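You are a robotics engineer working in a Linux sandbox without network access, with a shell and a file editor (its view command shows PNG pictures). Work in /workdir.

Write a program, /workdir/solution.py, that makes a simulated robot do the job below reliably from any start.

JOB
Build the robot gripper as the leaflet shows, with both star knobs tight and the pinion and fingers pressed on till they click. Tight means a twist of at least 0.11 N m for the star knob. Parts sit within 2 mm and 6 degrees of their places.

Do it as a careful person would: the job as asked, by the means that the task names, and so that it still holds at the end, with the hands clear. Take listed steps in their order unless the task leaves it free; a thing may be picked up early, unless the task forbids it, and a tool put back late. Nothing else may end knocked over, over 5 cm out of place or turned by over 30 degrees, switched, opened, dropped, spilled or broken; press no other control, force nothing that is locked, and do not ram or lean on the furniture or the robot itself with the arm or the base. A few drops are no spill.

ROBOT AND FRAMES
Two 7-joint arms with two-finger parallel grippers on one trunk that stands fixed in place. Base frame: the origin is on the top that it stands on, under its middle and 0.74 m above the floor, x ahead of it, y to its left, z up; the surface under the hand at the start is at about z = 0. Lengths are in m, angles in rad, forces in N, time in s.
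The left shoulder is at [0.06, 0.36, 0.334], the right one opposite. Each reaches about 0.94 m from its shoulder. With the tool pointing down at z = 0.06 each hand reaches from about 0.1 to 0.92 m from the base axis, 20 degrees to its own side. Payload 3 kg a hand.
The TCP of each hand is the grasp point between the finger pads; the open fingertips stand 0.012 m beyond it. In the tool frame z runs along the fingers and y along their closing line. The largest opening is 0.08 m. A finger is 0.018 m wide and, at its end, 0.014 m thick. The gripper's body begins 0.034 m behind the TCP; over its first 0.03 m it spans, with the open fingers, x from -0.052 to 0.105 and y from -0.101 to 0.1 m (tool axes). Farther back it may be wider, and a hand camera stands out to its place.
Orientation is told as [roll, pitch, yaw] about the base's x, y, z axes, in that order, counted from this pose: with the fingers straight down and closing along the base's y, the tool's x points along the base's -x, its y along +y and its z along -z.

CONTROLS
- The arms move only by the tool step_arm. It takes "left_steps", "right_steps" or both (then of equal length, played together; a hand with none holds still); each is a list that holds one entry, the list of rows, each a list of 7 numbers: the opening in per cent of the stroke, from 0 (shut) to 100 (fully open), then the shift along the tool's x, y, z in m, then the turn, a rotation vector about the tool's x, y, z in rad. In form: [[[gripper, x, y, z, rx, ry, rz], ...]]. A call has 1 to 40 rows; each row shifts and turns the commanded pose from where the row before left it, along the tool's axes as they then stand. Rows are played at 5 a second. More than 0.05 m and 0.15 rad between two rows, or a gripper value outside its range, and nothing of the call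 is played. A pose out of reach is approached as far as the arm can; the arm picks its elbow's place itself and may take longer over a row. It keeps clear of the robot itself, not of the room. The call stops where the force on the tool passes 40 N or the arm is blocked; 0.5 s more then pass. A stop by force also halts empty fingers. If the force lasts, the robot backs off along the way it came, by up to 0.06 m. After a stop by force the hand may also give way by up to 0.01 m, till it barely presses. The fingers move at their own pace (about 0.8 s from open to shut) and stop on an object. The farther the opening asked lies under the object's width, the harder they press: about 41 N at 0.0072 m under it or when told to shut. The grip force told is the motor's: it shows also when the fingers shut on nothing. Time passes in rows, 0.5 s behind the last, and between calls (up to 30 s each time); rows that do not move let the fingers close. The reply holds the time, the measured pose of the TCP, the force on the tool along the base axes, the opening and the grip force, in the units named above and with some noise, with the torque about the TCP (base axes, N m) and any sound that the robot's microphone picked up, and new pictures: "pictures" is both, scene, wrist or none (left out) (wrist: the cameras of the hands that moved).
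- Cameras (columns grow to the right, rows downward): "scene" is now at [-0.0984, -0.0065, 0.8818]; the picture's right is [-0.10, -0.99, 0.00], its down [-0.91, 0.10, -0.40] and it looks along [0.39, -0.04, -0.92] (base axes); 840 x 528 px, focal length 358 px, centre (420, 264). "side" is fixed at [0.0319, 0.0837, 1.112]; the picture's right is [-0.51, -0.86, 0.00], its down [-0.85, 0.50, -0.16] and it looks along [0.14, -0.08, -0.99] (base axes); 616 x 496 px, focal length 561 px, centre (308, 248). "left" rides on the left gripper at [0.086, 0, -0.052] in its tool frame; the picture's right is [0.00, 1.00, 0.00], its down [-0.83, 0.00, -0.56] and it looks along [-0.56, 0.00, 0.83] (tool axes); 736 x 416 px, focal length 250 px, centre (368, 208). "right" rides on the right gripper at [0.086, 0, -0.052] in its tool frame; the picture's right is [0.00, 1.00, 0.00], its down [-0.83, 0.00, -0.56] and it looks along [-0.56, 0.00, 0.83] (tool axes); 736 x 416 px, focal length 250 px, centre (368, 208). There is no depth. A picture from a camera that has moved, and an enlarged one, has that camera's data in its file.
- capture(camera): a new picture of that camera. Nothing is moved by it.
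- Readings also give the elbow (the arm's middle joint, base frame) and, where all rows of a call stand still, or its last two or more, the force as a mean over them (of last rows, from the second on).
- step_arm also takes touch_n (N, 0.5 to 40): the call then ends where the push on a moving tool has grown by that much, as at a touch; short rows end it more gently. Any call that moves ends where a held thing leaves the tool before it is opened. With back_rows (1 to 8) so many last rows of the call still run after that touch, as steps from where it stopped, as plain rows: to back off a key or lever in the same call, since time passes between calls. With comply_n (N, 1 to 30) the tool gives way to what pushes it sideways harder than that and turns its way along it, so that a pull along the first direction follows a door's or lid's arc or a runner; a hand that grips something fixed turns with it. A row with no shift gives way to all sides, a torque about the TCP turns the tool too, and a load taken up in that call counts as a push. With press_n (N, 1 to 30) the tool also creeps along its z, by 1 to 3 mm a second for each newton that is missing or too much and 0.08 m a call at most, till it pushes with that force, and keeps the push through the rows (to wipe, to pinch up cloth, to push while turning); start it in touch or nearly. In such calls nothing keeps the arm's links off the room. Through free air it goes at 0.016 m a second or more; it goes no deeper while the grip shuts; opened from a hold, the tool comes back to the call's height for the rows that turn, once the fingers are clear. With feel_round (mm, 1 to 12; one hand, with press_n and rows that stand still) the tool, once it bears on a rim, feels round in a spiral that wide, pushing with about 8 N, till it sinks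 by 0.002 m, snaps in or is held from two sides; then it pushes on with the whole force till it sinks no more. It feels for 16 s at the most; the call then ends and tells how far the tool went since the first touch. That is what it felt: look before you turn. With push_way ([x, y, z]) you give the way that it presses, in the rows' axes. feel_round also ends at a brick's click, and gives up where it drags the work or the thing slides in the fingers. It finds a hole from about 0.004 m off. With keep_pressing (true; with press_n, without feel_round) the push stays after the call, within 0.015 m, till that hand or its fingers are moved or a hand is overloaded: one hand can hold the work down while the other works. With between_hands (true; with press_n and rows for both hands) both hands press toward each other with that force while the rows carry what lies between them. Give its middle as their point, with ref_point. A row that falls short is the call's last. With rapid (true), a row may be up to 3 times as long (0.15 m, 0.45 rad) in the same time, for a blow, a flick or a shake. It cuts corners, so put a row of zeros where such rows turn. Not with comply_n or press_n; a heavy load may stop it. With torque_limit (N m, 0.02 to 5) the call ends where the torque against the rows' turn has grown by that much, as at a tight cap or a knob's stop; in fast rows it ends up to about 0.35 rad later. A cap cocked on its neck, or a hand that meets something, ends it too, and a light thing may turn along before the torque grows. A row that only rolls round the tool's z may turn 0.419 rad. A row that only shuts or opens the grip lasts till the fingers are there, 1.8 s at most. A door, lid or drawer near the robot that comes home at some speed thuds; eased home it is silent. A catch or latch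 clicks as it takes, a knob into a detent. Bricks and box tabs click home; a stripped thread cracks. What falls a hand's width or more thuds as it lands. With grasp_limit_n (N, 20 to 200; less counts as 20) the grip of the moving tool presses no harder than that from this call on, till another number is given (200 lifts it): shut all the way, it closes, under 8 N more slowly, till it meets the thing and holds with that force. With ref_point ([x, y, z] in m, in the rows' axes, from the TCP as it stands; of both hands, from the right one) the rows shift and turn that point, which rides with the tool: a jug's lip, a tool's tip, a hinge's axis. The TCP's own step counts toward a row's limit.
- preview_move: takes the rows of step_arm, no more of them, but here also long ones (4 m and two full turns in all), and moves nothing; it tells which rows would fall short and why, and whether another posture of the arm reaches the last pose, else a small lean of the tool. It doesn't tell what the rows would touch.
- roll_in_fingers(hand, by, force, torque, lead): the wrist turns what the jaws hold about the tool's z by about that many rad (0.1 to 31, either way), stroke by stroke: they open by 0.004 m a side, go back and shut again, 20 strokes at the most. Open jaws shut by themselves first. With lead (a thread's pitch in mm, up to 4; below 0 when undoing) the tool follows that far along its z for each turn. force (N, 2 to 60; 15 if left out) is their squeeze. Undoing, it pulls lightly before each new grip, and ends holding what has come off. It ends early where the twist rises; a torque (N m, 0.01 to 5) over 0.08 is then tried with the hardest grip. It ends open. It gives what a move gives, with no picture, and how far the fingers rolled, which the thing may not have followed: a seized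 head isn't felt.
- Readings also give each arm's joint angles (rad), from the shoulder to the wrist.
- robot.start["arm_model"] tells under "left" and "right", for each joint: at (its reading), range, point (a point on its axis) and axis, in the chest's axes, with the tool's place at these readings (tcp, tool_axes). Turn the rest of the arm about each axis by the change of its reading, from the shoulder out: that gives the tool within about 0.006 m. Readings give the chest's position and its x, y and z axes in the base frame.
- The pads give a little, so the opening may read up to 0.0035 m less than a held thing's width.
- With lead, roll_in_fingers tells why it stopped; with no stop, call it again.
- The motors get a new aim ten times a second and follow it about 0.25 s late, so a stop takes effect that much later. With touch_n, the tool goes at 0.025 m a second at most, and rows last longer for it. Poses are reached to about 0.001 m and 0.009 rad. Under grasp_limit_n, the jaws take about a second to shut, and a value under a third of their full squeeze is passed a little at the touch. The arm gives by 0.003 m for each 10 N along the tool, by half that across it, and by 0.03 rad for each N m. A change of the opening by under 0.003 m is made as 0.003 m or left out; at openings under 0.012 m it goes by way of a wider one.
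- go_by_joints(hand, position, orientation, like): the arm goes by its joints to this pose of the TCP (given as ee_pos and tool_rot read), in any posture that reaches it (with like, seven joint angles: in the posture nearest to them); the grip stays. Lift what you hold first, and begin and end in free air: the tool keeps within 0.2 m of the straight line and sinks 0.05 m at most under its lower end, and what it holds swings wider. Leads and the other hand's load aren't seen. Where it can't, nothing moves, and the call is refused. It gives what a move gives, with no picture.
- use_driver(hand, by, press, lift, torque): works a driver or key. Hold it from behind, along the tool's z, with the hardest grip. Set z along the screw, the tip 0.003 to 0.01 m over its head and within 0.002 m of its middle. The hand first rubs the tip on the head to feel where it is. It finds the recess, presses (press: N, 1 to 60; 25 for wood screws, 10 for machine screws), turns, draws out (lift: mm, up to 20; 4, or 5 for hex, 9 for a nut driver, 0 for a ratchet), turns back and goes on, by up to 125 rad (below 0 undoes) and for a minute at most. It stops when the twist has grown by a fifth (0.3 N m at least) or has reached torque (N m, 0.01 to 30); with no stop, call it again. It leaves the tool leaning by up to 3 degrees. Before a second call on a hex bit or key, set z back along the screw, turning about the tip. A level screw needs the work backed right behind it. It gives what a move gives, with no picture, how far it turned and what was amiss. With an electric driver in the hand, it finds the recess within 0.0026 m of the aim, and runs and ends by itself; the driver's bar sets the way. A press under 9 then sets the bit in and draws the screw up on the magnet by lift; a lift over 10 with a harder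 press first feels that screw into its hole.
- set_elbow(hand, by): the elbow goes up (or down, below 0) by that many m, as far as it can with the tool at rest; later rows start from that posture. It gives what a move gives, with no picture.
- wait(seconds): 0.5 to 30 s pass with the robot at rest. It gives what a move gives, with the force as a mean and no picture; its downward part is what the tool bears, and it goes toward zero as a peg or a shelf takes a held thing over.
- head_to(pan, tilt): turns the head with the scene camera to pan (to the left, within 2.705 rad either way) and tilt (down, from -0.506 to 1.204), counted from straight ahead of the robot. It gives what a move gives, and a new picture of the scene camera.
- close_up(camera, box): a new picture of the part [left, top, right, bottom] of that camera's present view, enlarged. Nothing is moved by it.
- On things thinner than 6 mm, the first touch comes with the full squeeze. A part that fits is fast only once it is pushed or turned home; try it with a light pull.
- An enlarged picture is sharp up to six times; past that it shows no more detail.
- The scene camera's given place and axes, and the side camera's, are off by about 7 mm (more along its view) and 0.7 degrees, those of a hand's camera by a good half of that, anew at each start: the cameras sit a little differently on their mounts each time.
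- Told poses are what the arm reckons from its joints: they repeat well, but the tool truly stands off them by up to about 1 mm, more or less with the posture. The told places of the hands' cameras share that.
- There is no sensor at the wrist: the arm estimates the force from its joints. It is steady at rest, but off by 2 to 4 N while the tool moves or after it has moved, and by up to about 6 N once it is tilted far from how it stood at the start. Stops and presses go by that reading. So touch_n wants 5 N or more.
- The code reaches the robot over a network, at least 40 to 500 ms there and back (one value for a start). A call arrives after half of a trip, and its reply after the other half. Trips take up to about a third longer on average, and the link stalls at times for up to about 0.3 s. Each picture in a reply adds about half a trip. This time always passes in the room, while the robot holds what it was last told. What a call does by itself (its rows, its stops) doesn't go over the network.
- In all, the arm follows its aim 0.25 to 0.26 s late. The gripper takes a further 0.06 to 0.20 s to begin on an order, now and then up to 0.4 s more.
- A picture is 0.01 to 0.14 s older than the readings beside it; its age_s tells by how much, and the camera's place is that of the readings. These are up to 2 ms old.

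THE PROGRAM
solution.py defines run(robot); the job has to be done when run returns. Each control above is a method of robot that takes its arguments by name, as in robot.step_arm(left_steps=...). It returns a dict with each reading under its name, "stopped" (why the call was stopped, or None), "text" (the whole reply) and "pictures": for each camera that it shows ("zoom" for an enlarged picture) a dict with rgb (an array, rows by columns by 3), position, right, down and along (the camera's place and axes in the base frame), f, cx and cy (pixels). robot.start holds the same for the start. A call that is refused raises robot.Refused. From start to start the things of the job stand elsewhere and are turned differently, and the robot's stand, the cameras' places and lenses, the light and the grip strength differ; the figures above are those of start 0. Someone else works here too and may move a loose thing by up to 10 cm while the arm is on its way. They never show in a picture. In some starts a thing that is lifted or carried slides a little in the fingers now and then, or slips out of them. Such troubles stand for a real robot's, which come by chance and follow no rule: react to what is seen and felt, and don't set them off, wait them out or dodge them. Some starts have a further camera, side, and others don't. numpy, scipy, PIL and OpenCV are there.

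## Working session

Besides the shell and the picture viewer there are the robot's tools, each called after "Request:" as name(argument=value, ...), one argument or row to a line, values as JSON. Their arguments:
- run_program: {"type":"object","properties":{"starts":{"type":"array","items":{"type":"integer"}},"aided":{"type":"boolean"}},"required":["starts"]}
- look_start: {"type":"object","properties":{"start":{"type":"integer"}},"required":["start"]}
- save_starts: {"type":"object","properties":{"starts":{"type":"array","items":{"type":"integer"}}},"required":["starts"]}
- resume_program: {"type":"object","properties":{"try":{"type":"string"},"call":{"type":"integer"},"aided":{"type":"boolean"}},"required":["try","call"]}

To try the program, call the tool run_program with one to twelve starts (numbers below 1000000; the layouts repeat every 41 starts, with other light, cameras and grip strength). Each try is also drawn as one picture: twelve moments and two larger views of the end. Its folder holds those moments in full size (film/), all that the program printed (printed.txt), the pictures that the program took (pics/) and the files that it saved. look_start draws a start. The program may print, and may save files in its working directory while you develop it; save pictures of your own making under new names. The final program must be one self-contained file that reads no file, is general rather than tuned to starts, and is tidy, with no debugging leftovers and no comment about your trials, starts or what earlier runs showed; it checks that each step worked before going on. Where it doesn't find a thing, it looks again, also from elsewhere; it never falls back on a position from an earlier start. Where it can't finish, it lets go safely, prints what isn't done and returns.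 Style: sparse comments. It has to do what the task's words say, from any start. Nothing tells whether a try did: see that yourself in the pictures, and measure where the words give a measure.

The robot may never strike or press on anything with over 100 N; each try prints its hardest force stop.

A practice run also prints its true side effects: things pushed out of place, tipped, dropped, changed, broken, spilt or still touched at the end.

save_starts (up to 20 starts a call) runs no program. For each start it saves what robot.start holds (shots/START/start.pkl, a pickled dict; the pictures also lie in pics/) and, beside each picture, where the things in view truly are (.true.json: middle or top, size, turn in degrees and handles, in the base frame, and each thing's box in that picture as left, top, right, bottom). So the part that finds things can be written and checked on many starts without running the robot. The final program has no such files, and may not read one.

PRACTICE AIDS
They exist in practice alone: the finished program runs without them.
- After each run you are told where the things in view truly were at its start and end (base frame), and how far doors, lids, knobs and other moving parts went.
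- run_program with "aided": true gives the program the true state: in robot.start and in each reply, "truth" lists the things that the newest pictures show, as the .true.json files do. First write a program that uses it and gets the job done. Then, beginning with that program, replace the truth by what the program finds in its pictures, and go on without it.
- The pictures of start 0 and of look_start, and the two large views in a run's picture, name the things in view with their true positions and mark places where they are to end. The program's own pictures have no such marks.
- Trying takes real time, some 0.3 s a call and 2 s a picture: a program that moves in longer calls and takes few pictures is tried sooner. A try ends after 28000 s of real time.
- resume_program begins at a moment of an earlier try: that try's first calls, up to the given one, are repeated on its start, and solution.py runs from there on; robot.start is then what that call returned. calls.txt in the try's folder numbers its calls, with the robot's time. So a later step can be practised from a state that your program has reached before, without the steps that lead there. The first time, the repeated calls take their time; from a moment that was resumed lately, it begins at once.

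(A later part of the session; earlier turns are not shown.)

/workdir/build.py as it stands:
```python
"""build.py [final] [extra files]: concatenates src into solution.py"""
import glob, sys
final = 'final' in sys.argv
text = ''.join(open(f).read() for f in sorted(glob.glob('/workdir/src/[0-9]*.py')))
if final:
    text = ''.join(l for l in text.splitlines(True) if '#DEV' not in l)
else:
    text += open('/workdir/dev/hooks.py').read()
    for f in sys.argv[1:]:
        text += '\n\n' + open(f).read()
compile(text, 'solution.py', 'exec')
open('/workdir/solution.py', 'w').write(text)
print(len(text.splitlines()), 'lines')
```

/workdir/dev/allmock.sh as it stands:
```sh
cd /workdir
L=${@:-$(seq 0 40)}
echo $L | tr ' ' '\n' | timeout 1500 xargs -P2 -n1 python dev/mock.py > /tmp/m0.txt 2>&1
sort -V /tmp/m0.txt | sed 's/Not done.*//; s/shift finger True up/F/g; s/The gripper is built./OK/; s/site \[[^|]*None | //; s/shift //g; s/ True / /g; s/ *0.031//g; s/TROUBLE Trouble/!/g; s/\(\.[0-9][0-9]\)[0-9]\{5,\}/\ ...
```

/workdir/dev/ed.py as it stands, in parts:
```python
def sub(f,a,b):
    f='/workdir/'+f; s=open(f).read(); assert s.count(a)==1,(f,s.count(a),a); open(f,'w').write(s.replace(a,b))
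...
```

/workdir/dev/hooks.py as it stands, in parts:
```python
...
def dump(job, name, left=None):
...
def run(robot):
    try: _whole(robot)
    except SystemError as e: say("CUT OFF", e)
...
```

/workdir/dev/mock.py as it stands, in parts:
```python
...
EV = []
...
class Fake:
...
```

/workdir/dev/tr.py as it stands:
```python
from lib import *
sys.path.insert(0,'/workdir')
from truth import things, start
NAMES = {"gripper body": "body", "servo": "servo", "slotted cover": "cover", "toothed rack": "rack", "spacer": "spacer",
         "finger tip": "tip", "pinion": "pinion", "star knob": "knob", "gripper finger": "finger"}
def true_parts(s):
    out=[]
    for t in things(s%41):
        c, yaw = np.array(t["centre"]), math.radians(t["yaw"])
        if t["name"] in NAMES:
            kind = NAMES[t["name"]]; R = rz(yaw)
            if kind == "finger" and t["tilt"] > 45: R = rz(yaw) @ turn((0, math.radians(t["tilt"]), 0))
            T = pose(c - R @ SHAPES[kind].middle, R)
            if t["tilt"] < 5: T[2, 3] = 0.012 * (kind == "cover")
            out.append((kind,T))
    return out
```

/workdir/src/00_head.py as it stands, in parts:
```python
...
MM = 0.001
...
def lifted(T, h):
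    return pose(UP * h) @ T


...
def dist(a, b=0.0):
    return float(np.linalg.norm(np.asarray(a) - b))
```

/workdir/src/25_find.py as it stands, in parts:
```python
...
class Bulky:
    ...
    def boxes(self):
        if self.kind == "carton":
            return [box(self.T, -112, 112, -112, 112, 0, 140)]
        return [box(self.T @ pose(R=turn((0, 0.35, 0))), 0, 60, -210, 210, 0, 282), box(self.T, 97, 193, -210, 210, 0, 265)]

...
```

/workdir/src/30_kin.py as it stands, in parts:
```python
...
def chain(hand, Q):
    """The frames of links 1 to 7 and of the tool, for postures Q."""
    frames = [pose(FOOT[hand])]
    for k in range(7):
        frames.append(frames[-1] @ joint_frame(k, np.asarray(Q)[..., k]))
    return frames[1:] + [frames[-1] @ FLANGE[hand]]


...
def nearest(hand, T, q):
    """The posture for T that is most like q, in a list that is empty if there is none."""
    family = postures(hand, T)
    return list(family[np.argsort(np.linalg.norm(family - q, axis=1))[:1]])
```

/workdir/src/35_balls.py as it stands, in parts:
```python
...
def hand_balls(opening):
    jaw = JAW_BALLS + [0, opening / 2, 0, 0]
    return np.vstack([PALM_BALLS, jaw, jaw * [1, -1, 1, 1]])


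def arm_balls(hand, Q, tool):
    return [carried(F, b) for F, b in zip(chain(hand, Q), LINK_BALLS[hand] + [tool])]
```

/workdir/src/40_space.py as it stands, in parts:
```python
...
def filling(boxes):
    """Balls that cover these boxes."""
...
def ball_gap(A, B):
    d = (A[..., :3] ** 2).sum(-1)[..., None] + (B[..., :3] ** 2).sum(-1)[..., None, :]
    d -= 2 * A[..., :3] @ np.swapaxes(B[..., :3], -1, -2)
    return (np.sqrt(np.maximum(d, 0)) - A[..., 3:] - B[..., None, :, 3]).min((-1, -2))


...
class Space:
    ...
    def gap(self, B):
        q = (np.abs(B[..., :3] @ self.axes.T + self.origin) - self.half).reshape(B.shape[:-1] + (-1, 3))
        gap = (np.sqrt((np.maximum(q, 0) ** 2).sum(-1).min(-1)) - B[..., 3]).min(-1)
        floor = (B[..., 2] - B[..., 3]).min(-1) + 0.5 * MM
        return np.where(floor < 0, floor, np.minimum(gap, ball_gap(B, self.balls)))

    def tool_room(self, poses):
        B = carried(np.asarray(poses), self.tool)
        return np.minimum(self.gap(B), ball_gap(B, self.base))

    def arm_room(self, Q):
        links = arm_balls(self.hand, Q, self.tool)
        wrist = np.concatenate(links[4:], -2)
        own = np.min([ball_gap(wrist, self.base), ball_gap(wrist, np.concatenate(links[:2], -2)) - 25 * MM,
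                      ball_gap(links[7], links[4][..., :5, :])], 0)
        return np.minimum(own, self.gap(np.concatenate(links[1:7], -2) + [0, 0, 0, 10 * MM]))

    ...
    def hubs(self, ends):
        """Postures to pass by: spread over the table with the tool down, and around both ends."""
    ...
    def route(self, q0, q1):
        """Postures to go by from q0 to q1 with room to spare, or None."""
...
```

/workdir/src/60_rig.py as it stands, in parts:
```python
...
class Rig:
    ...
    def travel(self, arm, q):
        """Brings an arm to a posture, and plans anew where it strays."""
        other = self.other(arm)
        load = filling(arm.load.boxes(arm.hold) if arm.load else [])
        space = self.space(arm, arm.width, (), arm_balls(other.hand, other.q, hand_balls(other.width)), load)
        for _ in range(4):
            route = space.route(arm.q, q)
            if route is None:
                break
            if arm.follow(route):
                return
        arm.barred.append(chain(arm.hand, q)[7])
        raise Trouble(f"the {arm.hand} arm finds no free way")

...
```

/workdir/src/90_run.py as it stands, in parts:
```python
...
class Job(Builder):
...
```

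```bash
cd /workdir; cat src/40_space.py; cat dev/mock.py | head -150
```

```text
# ---------------------------------------------------------------- keeping clear

SWAY = np.array([1, 1, 1, 1, 0.6, 0.6, 0.3])


def box(T, x0, x1, y0, y1, z0, z1):
    """A box in the frame T, as its own frame and half its size."""
    low, high = np.array([x0, y0, z0]) * MM, np.array([x1, y1, z1]) * MM
    return T @ pose((low + high) / 2), (high - low) / 2


def filling(boxes):
    """Balls that cover these boxes."""
    balls = []
    for T, half in boxes:
        r = max(half.min(), 5 * MM)
        axes = [np.linspace(-1, 1, math.ceil(1.5 * max(h - r, 0) / r) + 1) * max(h - r, 0) for h in half]
        balls += [(*put(T, p), 1.2 * r) for p in itertools.product(*axes)]
    return np.array(balls).reshape(-1, 4)


def clearance(boxes, P):
    """The distance from the points P to the nearest box."""
    return np.min([np.linalg.norm(np.maximum(np.abs(put(inv(T), P)) - half, 0), axis=-1) for T, half in boxes], 0)


def ball_gap(A, B):
    d = (A[..., :3] ** 2).sum(-1)[..., None] + (B[..., :3] ** 2).sum(-1)[..., None, :]
    d -= 2 * A[..., :3] @ np.swapaxes(B[..., :3], -1, -2)
    return (np.sqrt(np.maximum(d, 0)) - A[..., 3:] - B[..., None, :, 3]).min((-1, -2))


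def strain(hand, Q):
    """How awkward the postures Q are."""
    slack = np.minimum(Q - LOW, HIGH - Q)
    return (0.25 * Q[..., 2] ** 2 + 0.2 * Q[..., 4] ** 2 + 0.1 * Q[..., 0] ** 2 + 0.01 * Q[..., 6] ** 2
            + (np.maximum(0.35 - slack, 0) ** 2).sum(-1) * 8 + np.maximum(Q[..., 3] + 0.9, 0) ** 2 * 6)


def tightness(room):
    return 2 * max(1 - room / 0.015, 0) ** 2


class Space:
    """The room around one arm whose tool fills the given balls, and has to stay away from the barred poses."""

    def __init__(self, hand, tool, boxes, balls, barred):
        self.hand, self.tool, self.balls, self.barred = hand, tool, balls, barred
        frames = np.array([inv(T) for T, _ in boxes])
        self.axes, self.origin = frames[:, :3, :3].reshape(-1, 3), frames[:, :3, 3].ravel()
        self.half = np.concatenate([half for _, half in boxes])
        self.base = BASE_BALLS[hand]

    def gap(self, B):
        q = (np.abs(B[..., :3] @ self.axes.T + self.origin) - self.half).reshape(B.shape[:-1] + (-1, 3))
        gap = (np.sqrt((np.maximum(q, 0) ** 2).sum(-1).min(-1)) - B[..., 3]).min(-1)
        floor = (B[..., 2] - B[..., 3]).min(-1) + 0.5 * MM
        return np.where(floor < 0, floor, np.minimum(gap, ball_gap(B, self.balls)))

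    def tool_room(self, poses):
        B = carried(np.asarray(poses), self.tool)
        return np.minimum(self.gap(B), ball_gap(B, self.base))

    def arm_room(self, Q):
        links = arm_balls(self.hand, Q, self.tool)
        wrist = np.concatenate(links[4:], -2)
        own = np.min([ball_gap(wrist, self.base), ball_gap(wrist, np.concatenate(links[:2], -2)) - 25 * MM,
                      ball_gap(links[7], links[4][..., :5, :])], 0)
        return np.minimum(own, self.gap(np.concatenate(links[1:7], -2) + [0, 0, 0, 10 * MM]))

    def room(self, Q):
        """The room for an arm on its way; that over the table counts half."""
        B = np.concatenate(arm_balls(self.hand, Q, self.tool)[3:], -2)
        return np.min([self.arm_room(Q), self.tool_room(chain(self.hand, Q)[7]), (B[..., 2] - B[..., 3]).min(-1) / 2], 0)

    def stance(self, poses):
        """The cost and first posture of the best way to pass through these tool poses, or None."""
        families = [postures(self.hand, T, margin=0.05) for T in poses]
        gaps = [offset(T, B) for T in poses for B in self.barred]
        if not all(len(f) for f in families) or any(dist(d[:3]) < 0.015 and dist(d[3:]) < 0.25 for d in gaps):
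            return None
        order = np.argsort(strain(self.hand, families[-1]))
        for some in (order[:12], order[12::3]):
            steps = [families[-1][some]]
            cost = np.zeros(len(some))
            for family in families[-2::-1]:
                d = np.linalg.norm(steps[-1][:, None] - family, axis=2)
                cost += np.where(d.min(1) < 0.8, 0, np.inf)
                steps.append(family[d.argmin(1)])
            Q = np.array(steps)
            if len(some):
                room = self.arm_room(Q).min(0)
                cost += strain(self.hand, Q).max(0) + np.where(room > 0, np.maximum(1 - room / 0.03, 0) ** 2, np.inf)
                if cost.min() < np.inf:
                    return float(cost.min()), Q[-1, cost.argmin()]
        return None

    def lane(self, T, back):
        """The cost and first posture of a straight move that ends at T and begins that far back, or None."""
        path = [pose(back * k) @ T for k in np.linspace(1, 0, 6)]
        room = self.tool_room(path).min()
        stance = room > MM and self.stance([path[0], path[-1]])
        return (stance[0] + tightness(room), stance[1]) if stance else None

    def free_roll(self, q):
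        """How far the hand can roll on about its own axis."""
        rolls = np.linspace(0.1, FULL_STROKE, 30)
        Q = q + rolls[:, None] * np.eye(7)[6]
        blocked = (Q[:, 6] > 2.5) | (self.tool_room(chain(self.hand, Q)[7]) < 6 * MM)
        return rolls[blocked].min(initial=FULL_STROKE) - 0.1

    def hubs(self, ends):
        """Postures to pass by: spread over the table with the tool down, and around both ends."""
        rng = np.random.default_rng(0)
        folds = [(-0.75, -2.75), (-0.3, -2.5), (0.1, -2.3), (-0.45, -2.15), (0.15, -1.8), (-0.9, -2.4)]
        nodes = [(q1, q2, 0, q4, 0, q2 - q4, q7) for q1 in np.arange(-2, 2.1, 0.5) for q2, q4 in folds
                 for q7 in (ends[0][6], ends[1][6], (ends[0][6] + ends[1][6]) / 2)]
        for q in ends:
            T = chain(self.hand, q)[7]
            for shift in [(0, 0, 0.05), (0, 0, 0.12), (0, 0, 0.22), (0.1, 0, 0.05), (-0.1, 0, 0.1), (0.15, 0, 0.15)]:
                nodes += nearest(self.hand, pose(shift) @ T, q)
            nodes += list(q + rng.normal(0, 0.25, (25, 7)))
        Q = np.clip(nodes, LOW + 0.05, HIGH - 0.05)
        return Q[(self.room(Q) > 0.02) & (chain(self.hand, Q)[7][:, 2, 3] > 0.1)]

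    def by_hubs(self, q0, q1, passable):
        nodes = np.vstack([q0, q1, self.hubs((q0, q1))])
        places = chain(self.hand, nodes)[7][:, :3, 3]
        cost = 0.3 + cdist(nodes * SWAY, nodes * SWAY) + 2 * cdist(places, places)
        cost[0, 1] = cost[1, 0] = np.inf
        for _ in range(500):
            before, path = dijkstra(cost, indices=1, return_predecessors=True)[1], [0]
            if before[0] < 0:
                break
            while path[-1] != 1:
                path.append(before[path[-1]])
            blocked = next(((a, b) for a, b in zip(path, path[1:]) if not passable(nodes[a], nodes[b])), None)
            if not blocked:
                return list(nodes[path[1:]])
            cost[blocked] = cost[blocked[::-1]] = np.inf
        return None

    @staticmethod
    def by_trees(q0, q1, passable):
        """Grows a tree of ways from each end till the two meet, then cuts the corners."""
        rng, trees = np.random.default_rng(0), ([[q0]], [[q1]])

        def closest(tree, q):
            return tree[np.linalg.norm((np.array([way[-1] for way in tree]) - q) * SWAY, axis=1).argmin()]

        for _ in range(4000):
            k = int(len(trees[1]) < len(trees[0]))
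            aim = np.clip(q0 + rng.uniform(-0.3, 1.3) * (q1 - q0) + rng.normal(0, 0.8, 7), LOW + 0.05, HIGH - 0.05)
            way = closest(trees[k], aim)
            q = way[-1] + (aim - way[-1]) * min(rng.uniform(0.15, 0.7) / dist(aim, way[-1]), 1)
            if passable(way[-1], q):
                trees[k].append(way + [q])
                rest = closest(trees[1 - k], q)
                if passable(q, rest[-1]):
                    way, found = (way + [q] + rest[::-1])[::1 - 2 * k], []
                    while len(way) > 1:
                        way = way[next(i for i in range(len(way) - 1, 0, -1) if i == 1 or passable(way[0], way[i])):]
                        found.append(way[0])
                    return found
        return None

    def route(self, q0, q1):
        """Postures to go by from q0 to q1 with room to spare, or None."""
        room = np.minimum(self.room(np.array([q0, q1])) - MM, 0.015)
        lowest = min(*chain(self.hand, np.array([q0, q1]))[7][:, 2, 3], 0.1) - 0.02

        def passable(a, b):
            Q = np.linspace(a, b, 3 + int(np.abs(a - b) @ [30, 30, 25, 25, 15, 12, 8]))
            near = [np.linalg.norm(Q - q, axis=1) for q in (q0, q1)]
            need = np.minimum(0.015, np.minimum(room[0] + 0.03 * near[0], room[1] + 0.03 * near[1]))
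            return (chain(self.hand, Q)[7][:, 2, 3].min() > lowest
                    and all((self.room(Q[k::4]) > need[k::4]).all() for k in (2, 0, 1, 3) if k < len(Q)))

        return [q1] if passable(q0, q1) else self.by_hubs(q0, q1, passable) or self.by_trees(q0, q1, passable)
"""Kinematic mock: vision returns the belief, the arms follow by IK. usage: mock.py [-v] layouts..."""
import sys, time, os
os.environ["OMP_NUM_THREADS"] = os.environ["OPENBLAS_NUM_THREADS"] = "1"
sys.path.insert(0, '/workdir/dev')
import lib
from tr import true_parts, things, start, NAMES
g = vars(lib)
globals().update({k: v for k, v in g.items() if not k.startswith('__')})
V = '-v' in sys.argv
EV = []
def ev(*a):
    line = " ".join(map(str, a))
    if line not in EV[-3:]: EV.append(line)
    if V: print(*a)
g['note'] = (lambda *a: print("   ", *a) if not str(a[0]).startswith(("   rows", "   swing")) else None) if V else (lambda *a: None)
g['say'] = ev
g['_S'] = {"truth": []}
g['dump'] = lambda *a: None
g['resumed'] = lambda job, tasks: tasks
g['checkpoint'] = lambda job, name, left: ev("##", name) if V else None
g['print'] = ev


class Fake:
    class Refused(Exception): pass
    def __init__(self, s):
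        st = start(s); self.pictures = st["pictures"]
        self.q = {h: SIGN[h] * np.array(st[h + "_joint angles"]) + ZERO[h] for h in HANDS}
        self.w = {h: 0.08 for h in HANDS}; self.expect = 0; self.t = 0; self.n = 0; self.short = 0
        self.aim = {h: chain(h, self.q[h])[7] for h in HANDS}
        self.start = dict(self.reply(), pictures=self.pictures)
    def reply(self, text="", stopped=None):
        self.n += 1
        if self.n > 1500: raise SystemError("too many calls")
        r = dict(text=text, stopped=stopped, time=self.t)
        for h in HANDS:
            T = chain(h, self.q[h])[7]
            r.update({h + "_ee_pos": T[:3, 3], h + "_tool_rot": Rotation.from_matrix(T[:3, :3] @ DOWN).as_euler("xyz"), h + "_grip_width": self.w[h],
                      h + "_joint angles": (self.q[h] - ZERO[h]) * SIGN[h], h + "_contact_force": np.zeros(3)})
        return r
    def ik(self, h, T):
        q = self.q[h]
        f = postures(h, T, q7=np.clip(q[6] + np.linspace(-0.5, 0.5, 101), -2.85, 2.85), margin=0.0)
        if not len(f): return None
        b = f[np.linalg.norm(f - q, axis=1).argmin()]
        return b if dist(b, q) < 0.7 or apart(h, b, q) < 0.06 else None
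    def step_arm(self, left_steps=None, right_steps=None, **o):
        h = "left" if left_steps else "right"; rows = (left_steps or right_steps)[0]
        assert 1 <= len(rows) <= 40
        short = False
        for r in rows:
            assert 0 <= r[0] <= 100 and dist(r[1:4]) <= 0.05 and dist(r[4:]) <= (0.419 if dist(r[1:6]) < 1e-9 else 0.15), r
            self.aim[h] = nudge(self.aim[h], np.array(r[1:]))
            q = self.ik(h, self.aim[h]) if dist(r[1:6]) > 1e-9 else self.q[h] + np.eye(7)[6] * r[6]
            if q is not None and abs(q[6]) > 2.87: q = None
            if q is None: short = True; self.short += 1; V and ev("  SHORT", h, np.round(self.aim[h][:3, 3], 3), np.round(self.q[h], 2))
            else: self.q[h] = q
            self.w[h] = r[0] * 0.0008 if r[0] > 0 else self.w[h] if self.w[h] <= self.expect + 1e-6 or self.held.get(h) else self.expect
            self.held[h] = r[0] == 0
            self.t += max(0.2, dist(r[1:4]) / 0.025 * ("touch_n" in o))
        self.t += 0.8
        if short: self.aim[h] = chain(h, self.q[h])[7]
        return self.reply(("heard: snap" if "press_n" in o else "") + ("\nout of reach" if short else ""))
    held = {}
    def go_by_joints(self, hand, position, orientation, like):
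        q = SIGN[hand] * np.array(like) + ZERO[hand]
        self.t += 1.5 + np.abs(q - self.q[hand]).max() * 1.0
        self.q[hand] = q; self.aim[hand] = chain(hand, q)[7]
        return self.reply()
    def roll_in_fingers(self, hand, by, **o):
        self.t += 3 * by; self.w[hand] = 0.027; self.held[hand] = False; self.rolls = getattr(self, "rolls", 0) + 1
        self.q[hand] = self.q[hand] + np.eye(7)[6] * by; self.aim[hand] = chain(hand, self.q[hand])[7]
        return self.reply("rose to the torque" if self.rolls % 4 == 0 or o["force"] > 20 else "")


class Blind:
    def __init__(self, tool): self.screens, self.tool = [], tool
def look(self, *a, **k): self.link.robot.t += 0.5; self.link.robot.n += 1; return Blind(self.T)
Arm.look = look
_shut = Arm.shut
def shut(self, width): self.link.robot.expect = width; return _shut(self, width)
Arm.shut = shut
g['triangulate'] = lambda steep, low, shape, T, spin: (T, 1.0)
g['slide'] = lambda view, shape, T, *a, **k: (T, 1.0)
g['hand_eye'] = lambda views, shape, T: (np.zeros(6), T)
Job.glance = lambda *a, **k: None
Job.has_slid = lambda *a: False
Job.painted = lambda *a: True
def measure(self, view, n, ranges):
    kind, S = self.body.members[n]
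    return (lifted(S, -1.0 * MM) if kind == "knob" and S[2, 3] > 0.0535 else S), 1.0
Job.measure = measure
def identify(self, arm, thing):
    thing.source, thing.merit = None, 1.0
    return arm.look()
Job.identify = identify
def search(self, kind, near=None): raise SystemError("search " + kind)
Job.search = search
Job.take_off = lambda *a: None
def survey(self):
    self.things, self.bulky, self.clutter = [], [], [Clutter(at(600), (0.44, 2.4, 0.29))]
    v = View(start(LAYOUT)['pictures']['scene'])
    self.walls = [Clutter(pose((far_edge(v, colours(v, table_tone(v))) + 0.23, 0, 0)), (0.5, 3, 1.2))]
    for arm in self.arms: arm.glide(pose((-0.04, 0, max(0.36 - arm.T[2, 3], 0))) @ arm.T)
    for arm in self.arms: self.park(arm)
    self.clutter = []
    populate(self, LAYOUT)
def populate(self, s):
    for kind, T in true_parts(s):
        self.things.append(Thing(kind, grounded(SHAPES[kind], T, RESTS[kind][0][2, 3]), 0.6, object()))
    for t in things(s):
        c, yaw = np.array(t["centre"]), math.radians(t["yaw"])
        if t["name"] == "leaflet":
            a = wrap(yaw + PI / 2, PI); self.bulky.append(Bulky("leaflet", (*(c[:2] - 0.0965 * np.array([math.cos(a), math.sin(a)])), a)))
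        elif "carton of" in t["name"]: self.bulky.append(Bulky("carton", (*c[:2], wrap(yaw, PI / 2))))
        elif t["name"] not in NAMES and t["foot_top_z"][1] > 0:
            self.clutter.append(Clutter(pose((*c[:2], 0), rz(yaw)), (*t["size"][:2], t["foot_top_z"][1])))
    ev("missing", [k for k, n in (("body",1),("servo",1),("pinion",1),("rack",2),("spacer",2),("cover",1),("knob",2),("finger",2),("tip",2)) if len(self.loose(k)) < n]) if len(self.things) < 14 else None
Job.survey = survey
_shift = Job.shift
def shift(self, thing, prospect):
    before = thing.T; t0 = time.process_time()
    r = _shift(self, thing, prospect)
    ev("shift", thing.kind, r, "up" if thing.T[2, 2] > before[2, 2] + 0.3 else "", np.round(thing.T[:2, 3], 2), f"{time.process_time() - t0:.0f}s")
    return r
Job.shift = shift

if __name__ == "__main__":
    for LAYOUT in [int(a) for a in sys.argv[1:] if a.isdigit()]:
        EV.clear(); Fake.held = {}; robot = Fake(LAYOUT); t0 = time.process_time()
        try: lib.run(robot)
        except SystemError as e: ev("ABORT", e)
        print(f"L{LAYOUT} calls {robot.n} t {robot.t:.0f} short {robot.short} cpu {time.process_time() - t0:.0f} |", " | ".join(e[:150] for e in EV[:30]) if not V else "", flush=True)
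```

```bash
cd /workdir; cat > dev/m33.py <<'E'
import sys; sys.path.insert(0,'/workdir/dev')
import mock
from mock import *
_tr = Job.travel
def travel(self, arm, q):
    try:
        return _tr(self, arm, q)
    except Trouble:
        other = self.other(arm)
        load = filling(arm.load.boxes(arm.hold) if arm.load else [])
        space = self.space(arm, arm.width, (), arm_balls(other.hand, other.q, hand_balls(other.width)), load)
        print("FAIL", arm.hand, np.round(arm.q,2), np.round(q,2), "load", arm.load and arm.load.kind)
        for x in (arm.q, q):
            Q = x[None]
            B = np.concatenate(arm_balls(arm.hand, Q, space.tool)[3:], -2)
            print(" arm", space.arm_room(Q), "tool", space.tool_room(chain(arm.hand, Q)[7]), "floor", (B[..., 2] - B[..., 3]).min(-1), np.round(chain(arm.hand, x)[7],2))
        import pickle; pickle.dump((space, arm.q, q), open('/tmp/m33.pkl','wb'))
        raise SystemError("x")
Job.travel = travel
mock.LAYOUT = 33
Fake.held = {}
try: lib.run(Fake(33))
except SystemError: pass
print(EV)
E
timeout 280 python dev/m33.py | cut -c1-400
```

```text
FAIL right [-0.46  0.61  0.17 -2.28  0.66  1.69  1.03] [-0.7  -0.45  0.   -2.35  0.    1.4   0.8 ] load None
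 arm [0.013] tool [0.032] floor [0.019] [[-0.13  0.87 -0.48  0.4 ]
 [ 0.22  0.5   0.84 -0.32]
 [ 0.97  0.   -0.26  0.06]
 [ 0.    0.    0.    1.  ]]
 arm [0.013] tool [0.259] floor [0.37] [[-0.66  0.65 -0.37  0.29]
 [ 0.58  0.76  0.31 -0.56]
 [ 0.48 -0.01 -0.88  0.38]
 [ 0.    0.    0.    1.  ]]
['shift body True  [ 0.34 -0.22] 6s']
```

```bash
cd /workdir; cat > dev/m33b.py <<'E'
import sys; sys.path.insert(0,'/workdir/dev')
from mock import *
import pickle
space, q0, q1 = pickle.load(open('/tmp/m33.pkl','rb'))
def parts(Q):
    B = np.concatenate(arm_balls(space.hand, Q, space.tool)[3:], -2)
    return space.arm_room(Q), space.tool_room(chain(space.hand, Q)[7]), (B[..., 2] - B[..., 3]).min(-1) / 2
T = chain('right', q0)[7]
for h in (0.01,0.02,0.05,0.08,0.12,0.2):
    for q in nearest('right', lifted(T,h), q0):
        print(h, np.round(q,2), [np.round(x,4) for x in parts(q[None])], np.round(dist(q,q0),2))
Q = np.linspace(q0,q1,21)
print(np.round(np.array(parts(Q))*1000,1))
print(len(space.hubs((q0,q1))))
t=time.time(); print(space.route(q0,q1), time.time()-t)
t=time.time(); print(space.route(q1,q0), time.time()-t)
E
timeout 280 python dev/m33b.py | cut -c1-400
```

```text
0.01 [-0.5   0.58  0.2  -2.29  0.65  1.69  1.05] [array([0.013]), array([0.035]), array([0.014])] 0.06
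0.02 [-0.48  0.55  0.18 -2.3   0.66  1.66  1.05] [array([0.013]), array([0.039]), array([0.019])] 0.07
0.05 [-0.39  0.46  0.09 -2.33  0.7   1.59  1.05] [array([0.015]), array([0.057]), array([0.034])] 0.22
0.08 [-0.47  0.39  0.17 -2.35  0.68  1.56  1.1 ] [array([0.013]), array([0.058]), array([0.049])] 0.28
0.12 [-0.53  0.28  0.22 -2.37  0.68  1.49  1.15] [array([0.012]), array([0.047]), array([0.069])] 0.42
0.2 [-0.73  0.1   0.4  -2.38  0.7   1.34  1.25] [array([0.013]), array([0.049]), array([0.109])] 0.75
[[ 13.1  13.   12.8  12.7  12.6  12.5  12.4  12.3  12.3  12.2  12.2  12.2  12.2  12.2  12.2  12.2  12.3  12.3  12.4  12.5  12.6]
 [ 32.   48.9  66.   82.6 100.5 109.6 115.5 123.  132.1 140.4 149.7 159.2 168.6 178.8 189.6 200.9 212.7 224.7 236.9 247.9 259.1]
 [  9.3  18.   27.   36.1  45.4  54.8  64.3  73.9  83.6  93.3 101.6 110.  118.4 126.8 135.3 143.8 152.3 160.7 169.1 177.4 185.2]]
56
None 16.60587215423584
None 5.845123529434204
```

```bash
cd /workdir; cat > dev/m33b.py <<'E'
import sys; sys.path.insert(0,'/workdir/dev')
from mock import *
import pickle
space, q0, q1 = pickle.load(open('/tmp/m33.pkl','rb'))
def parts(Q):
    self = space
    links = arm_balls(self.hand, Q, self.tool)
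    wrist = np.concatenate(links[4:], -2)
    return np.round(1000*np.array([ball_gap(wrist, self.base), ball_gap(wrist, np.concatenate(links[:2], -2)) - 25 * MM,
                      ball_gap(links[7], links[4][..., :5, :]), self.gap(np.concatenate(links[1:7], -2) + [0, 0, 0, 10 * MM])]),1)
print(parts(np.linspace(q0,q1,6)))
for q6 in (0.3,0.6,1.0,1.4,1.7,2.2,3):
    Q = np.tile(q1,(13,1)); Q[:,6]=np.linspace(-2.8,2.8,13); Q[:,5]=q6
    print(q6, parts(Q)[2])
E
timeout 280 python dev/m33b.py | cut -c1-400; cat src/35_balls.py | cut -c1-200 | tail -22
```

```text
[[174.1 201.1 220.4 245.7 274.4 303.1]
 [136.7 135.2 133.7 132.2 130.6 129.1]
 [117.8 115.2 112.8 110.5 108.5 106.7]
 [ 13.1  12.6  12.3  12.2  12.3  12.6]]
0.3 [ 21.2  34.   34.4  37.6   3.1  -8.9   7.   13.3 -11.5  -2.2  22.4  -3.4  -5.8]
0.6 [45.1 75.5 78.2 71.3 43.2 31.4 30.6 43.9 24.9 31.  53.6 38.6 28.6]
1.0 [ 75.1 104.6 106.8 105.9  76.1  57.8  60.4  82.3  73.7  66.9  85.8  69.6  56.2]
1.4 [100.7 128.4 133.  125.7  98.6  83.3  86.8 107.4 101.4  97.  114.8  93.   82.3]
1.7 [116.  141.8 149.5 139.1 114.  100.2 103.4 122.3 120.8 117.  130.5 108.9  99.2]
2.2 [133.  154.6 169.1 156.3 134.3 121.7 123.2 138.1 142.6 139.5 147.8 129.8 120.6]
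3 [135.6 148.6 162.5 162.  147.6 135.1 131.6 138.4 149.9 146.4 147.9 143.6 133.1]
                      + beads(6, (0, -74, -98), (0, 74, -98), 29)
                      + beads(2, (-41, 0, -55), (-41, 0, -74), 19) + [(92, 0, -70, 23), (62, 0, -92, 22), (38, 0, -104, 22)]) * MM
JAW_BALLS = np.array([(x, y, 8, 4) for x in (-5.3, 0, 5.3) for y in (3.8, 10.2)]
                     + [(-2.5, 7.5, 0, 7.5), (2.5, 7.5, 0, 7.5), (0, 15, -11, 9.5), (0, 19, -25, 11)]) * MM
# The room that the robot keeps free around each arm's foot.
BASE_BALLS = {hand: np.array([(62, y, z, 99) for z in (20, 65, 107)] + [(-10, y, 40, 110)]) * MM
              for hand, y in zip(HANDS, (354.5, -354.5))}


def carried(T, balls):
    """Balls (x, y, z, r) that ride with the frames T, in the base frame."""
    P = balls[:, :3] @ np.swapaxes(T[..., :3, :3], -1, -2) + T[..., None, :3, 3]
    return np.concatenate([P, np.broadcast_to(balls[:, 3:], P.shape[:-1] + (1,))], -1)


def hand_balls(opening):
    jaw = JAW_BALLS + [0, opening / 2, 0, 0]
    return np.vstack([PALM_BALLS, jaw, jaw * [1, -1, 1, 1]])


def arm_balls(hand, Q, tool):
    return [carried(F, b) for F, b in zip(chain(hand, Q), LINK_BALLS[hand] + [tool])]
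```

```bash
cd /workdir; cat > dev/m33b.py <<'E'
import sys; sys.path.insert(0,'/workdir/dev')
from mock import *
import pickle
space, q0, q1 = pickle.load(open('/tmp/m33.pkl','rb'))
self=space
links = arm_balls(self.hand, q1[None], self.tool)
for k in range(1,7):
    B = links[k][0] + [0,0,0,0.01]
    g = np.array([self.gap(b[None]) for b in B])
    b = B[g.argmin()]
    q = (np.abs(b[:3] @ self.axes.T + self.origin) - self.half).reshape(-1,3)
    d = np.sqrt((np.maximum(q,0)**2).sum(-1))
    print(k, g.min().round(4), b.round(3), d.argmin(), self.half.reshape(-1,3)[d.argmin()], ball_gap(b[None], self.balls))
E
timeout 280 python dev/m33b.py | cut -c1-400; sed -n 1,18p src/35_balls.py | cut -c1-220
```

```text
1 0.0126 [ 0.105 -0.306  0.334  0.071] 6 [0.028 0.022 0.45 ] 0.01262538459687429
2 0.116 [-0.012 -0.299  0.528  0.07 ] 6 [0.028 0.022 0.45 ] 0.11604744086708058
3 0.187 [ 0.012 -0.319  0.654  0.068] 7 [0.09 0.07 0.11] 0.18701983626498037
4 0.2604 [ 0.279 -0.441  0.645  0.048] 34 [0.25 1.5  0.6 ] 0.26039994448323395
5 0.2797 [ 0.382 -0.631  0.598  0.058] 34 [0.25 1.5  0.6 ] 0.38775242962210554
6 0.2918 [ 0.378 -0.55   0.494  0.042] 34 [0.25 1.5  0.6 ] 0.2918200124059264


def beads(n, a, b, r):
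    return [(*p, r) for p in np.linspace(a, b, n)]


LINKS = [np.array(b) * MM for b in (
    beads(3, (0, 0, -170), (0, 0, -60), 58) + beads(2, (0, 0, 0), (0, -70, 0), 61),
    beads(2, (0, 0, 0), (0, 0, 70), 61) + beads(3, (0, -60, 0), (0, -170, 0), 59),
    beads(2, (0, 0, -100), (30, 20, -50), 60) + beads(2, (82, 0, 0), (82, 55, 0), 58),
    beads(2, (0, 0, 0), (0, 0, 55), 58) + beads(2, (-55, 50, 20), (-82, 100, 0), 60),
    beads(2, (0, 0, -225), (0, 35, -185), 57) + beads(4, (0, 72, -145), (0, 92, -50), 38)
    + beads(2, (0, 25, 0), (0, 75, 0), 56),
    beads(2, (0, 0, 5), (44, 8, 8), 53) + beads(2, (88, -12, 0), (88, 36, 0), 48),
    [(0, 0, 75, 48), (42, 42, 82, 32), (-42, -42, 82, 32)])]
LINK_BALLS = {"right": LINKS,
              "left": [b * ([1, 1, -1, 1] if k % 2 else [1, -1, 1, 1]) for k, b in enumerate(LINKS)]}
PALM_BALLS = np.array(beads(11, (0, -84, -52), (0, 84, -52), 19) + beads(8, (0, -80, -76), (0, 80, -76), 24)
```

```bash
cd /workdir; cat dev/ed.py; python - <<'E'
import sys; sys.path.insert(0,'dev')
from ed import *
sub('src/40_space.py', '''    def route(self, q0, q1):
        """Postures to go by from q0 to q1 with room to spare, or None."""
        room = np.minimum(self.room(np.array([q0, q1])) - MM, 0.015)''', '''    def route(self, q0, q1, spare):
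        """Postures to go by from q0 to q1 with that much room to spare, or None."""
        room = np.minimum(self.room(np.array([q0, q1])) - MM, spare)''')
sub('src/40_space.py', "need = np.minimum(0.015, np.minimum(", "need = np.minimum(spare, np.minimum(")
sub('src/60_rig.py', "route = space.route(arm.q, q)\n", "route = space.route(arm.q, q, 0.015) or space.route(arm.q, q, 0.005)\n")
E
grep -n "\.route(" src/* dev/*.py | head; bash dev/allmock.sh 33 21; python build.py
```

```text
def sub(f,a,b):
    f='/workdir/'+f; s=open(f).read(); assert s.count(a)==1,(f,s.count(a),a); open(f,'w').write(s.replace(a,b))
def cut(f,a,b,new=''):
    """replaces from the start of a up to (not including) b"""
    f='/workdir/'+f; s=open(f).read(); assert s.count(a)==1,(f,s.count(a),a); i=s.index(a); j=s.index(b,i+1) if b else len(s)
    open(f,'w').write(s[:i]+new+s[j:])
src/60_rig.py:85:            route = space.route(arm.q, q, 0.015) or space.route(arm.q, q, 0.005)
dev/t42.py:5:    t0=time.process_time(); r=s.route(q0,q1)
L21 calls 429 t 769 short 0 cpu 61 | body [0.2 0.12] 5s | body False [0.2 0.12] 23s | body [0.38 0.16] 15s | !("the hands didn't get to the knob together") | F [ 0.2 -0.01] 4s | F [ 0.29 -0.08] 4s | tip [ 0.26 -0.1 ] 2s | tip [ 0.34 -0.04] 2s | OK
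L33 calls 393 t 708 short 0 cpu 37 | body [ 0.34 -0.22] 6s | F [0.21 0.04] 19s | finger [ 0.19 -0.05] 3s | F [0.21 0.04] 4s | OK
2576 lines
```

```bash
cd /workdir; ls runs | awk -F'_start' '{print $1, $2, $2%41}' | awk '{l[$3]=l[$3]" "$1} END{for(i=0;i<41;i++) print i, l[i]}'
```

```text
0  004 005 006 007 009 010 020 021 024
1  030
2  015 016 024 031
3  030 031 034
4  030 031
5  023 024 027 036
6  016 031
7  015 031
8  030
9  008 014 022 023 024 025 026 028 029 036
10  030
11  030 031
12  030 031
13  030
14  032
15  032
16  032
17  032 033 036
18  032
19  032
20  032
21  031
22  032
23  031 034
24  031 034
25  011 012 013 014 017 019 023 024
26  015 016 024 036
27  032
28  032 034 036
29  032
30  031
31  032 036
32  034
33  034
34  034 036
35  034
36  034 036
37  034 036
38  034 035 036
39  034 036
40  031 036
```

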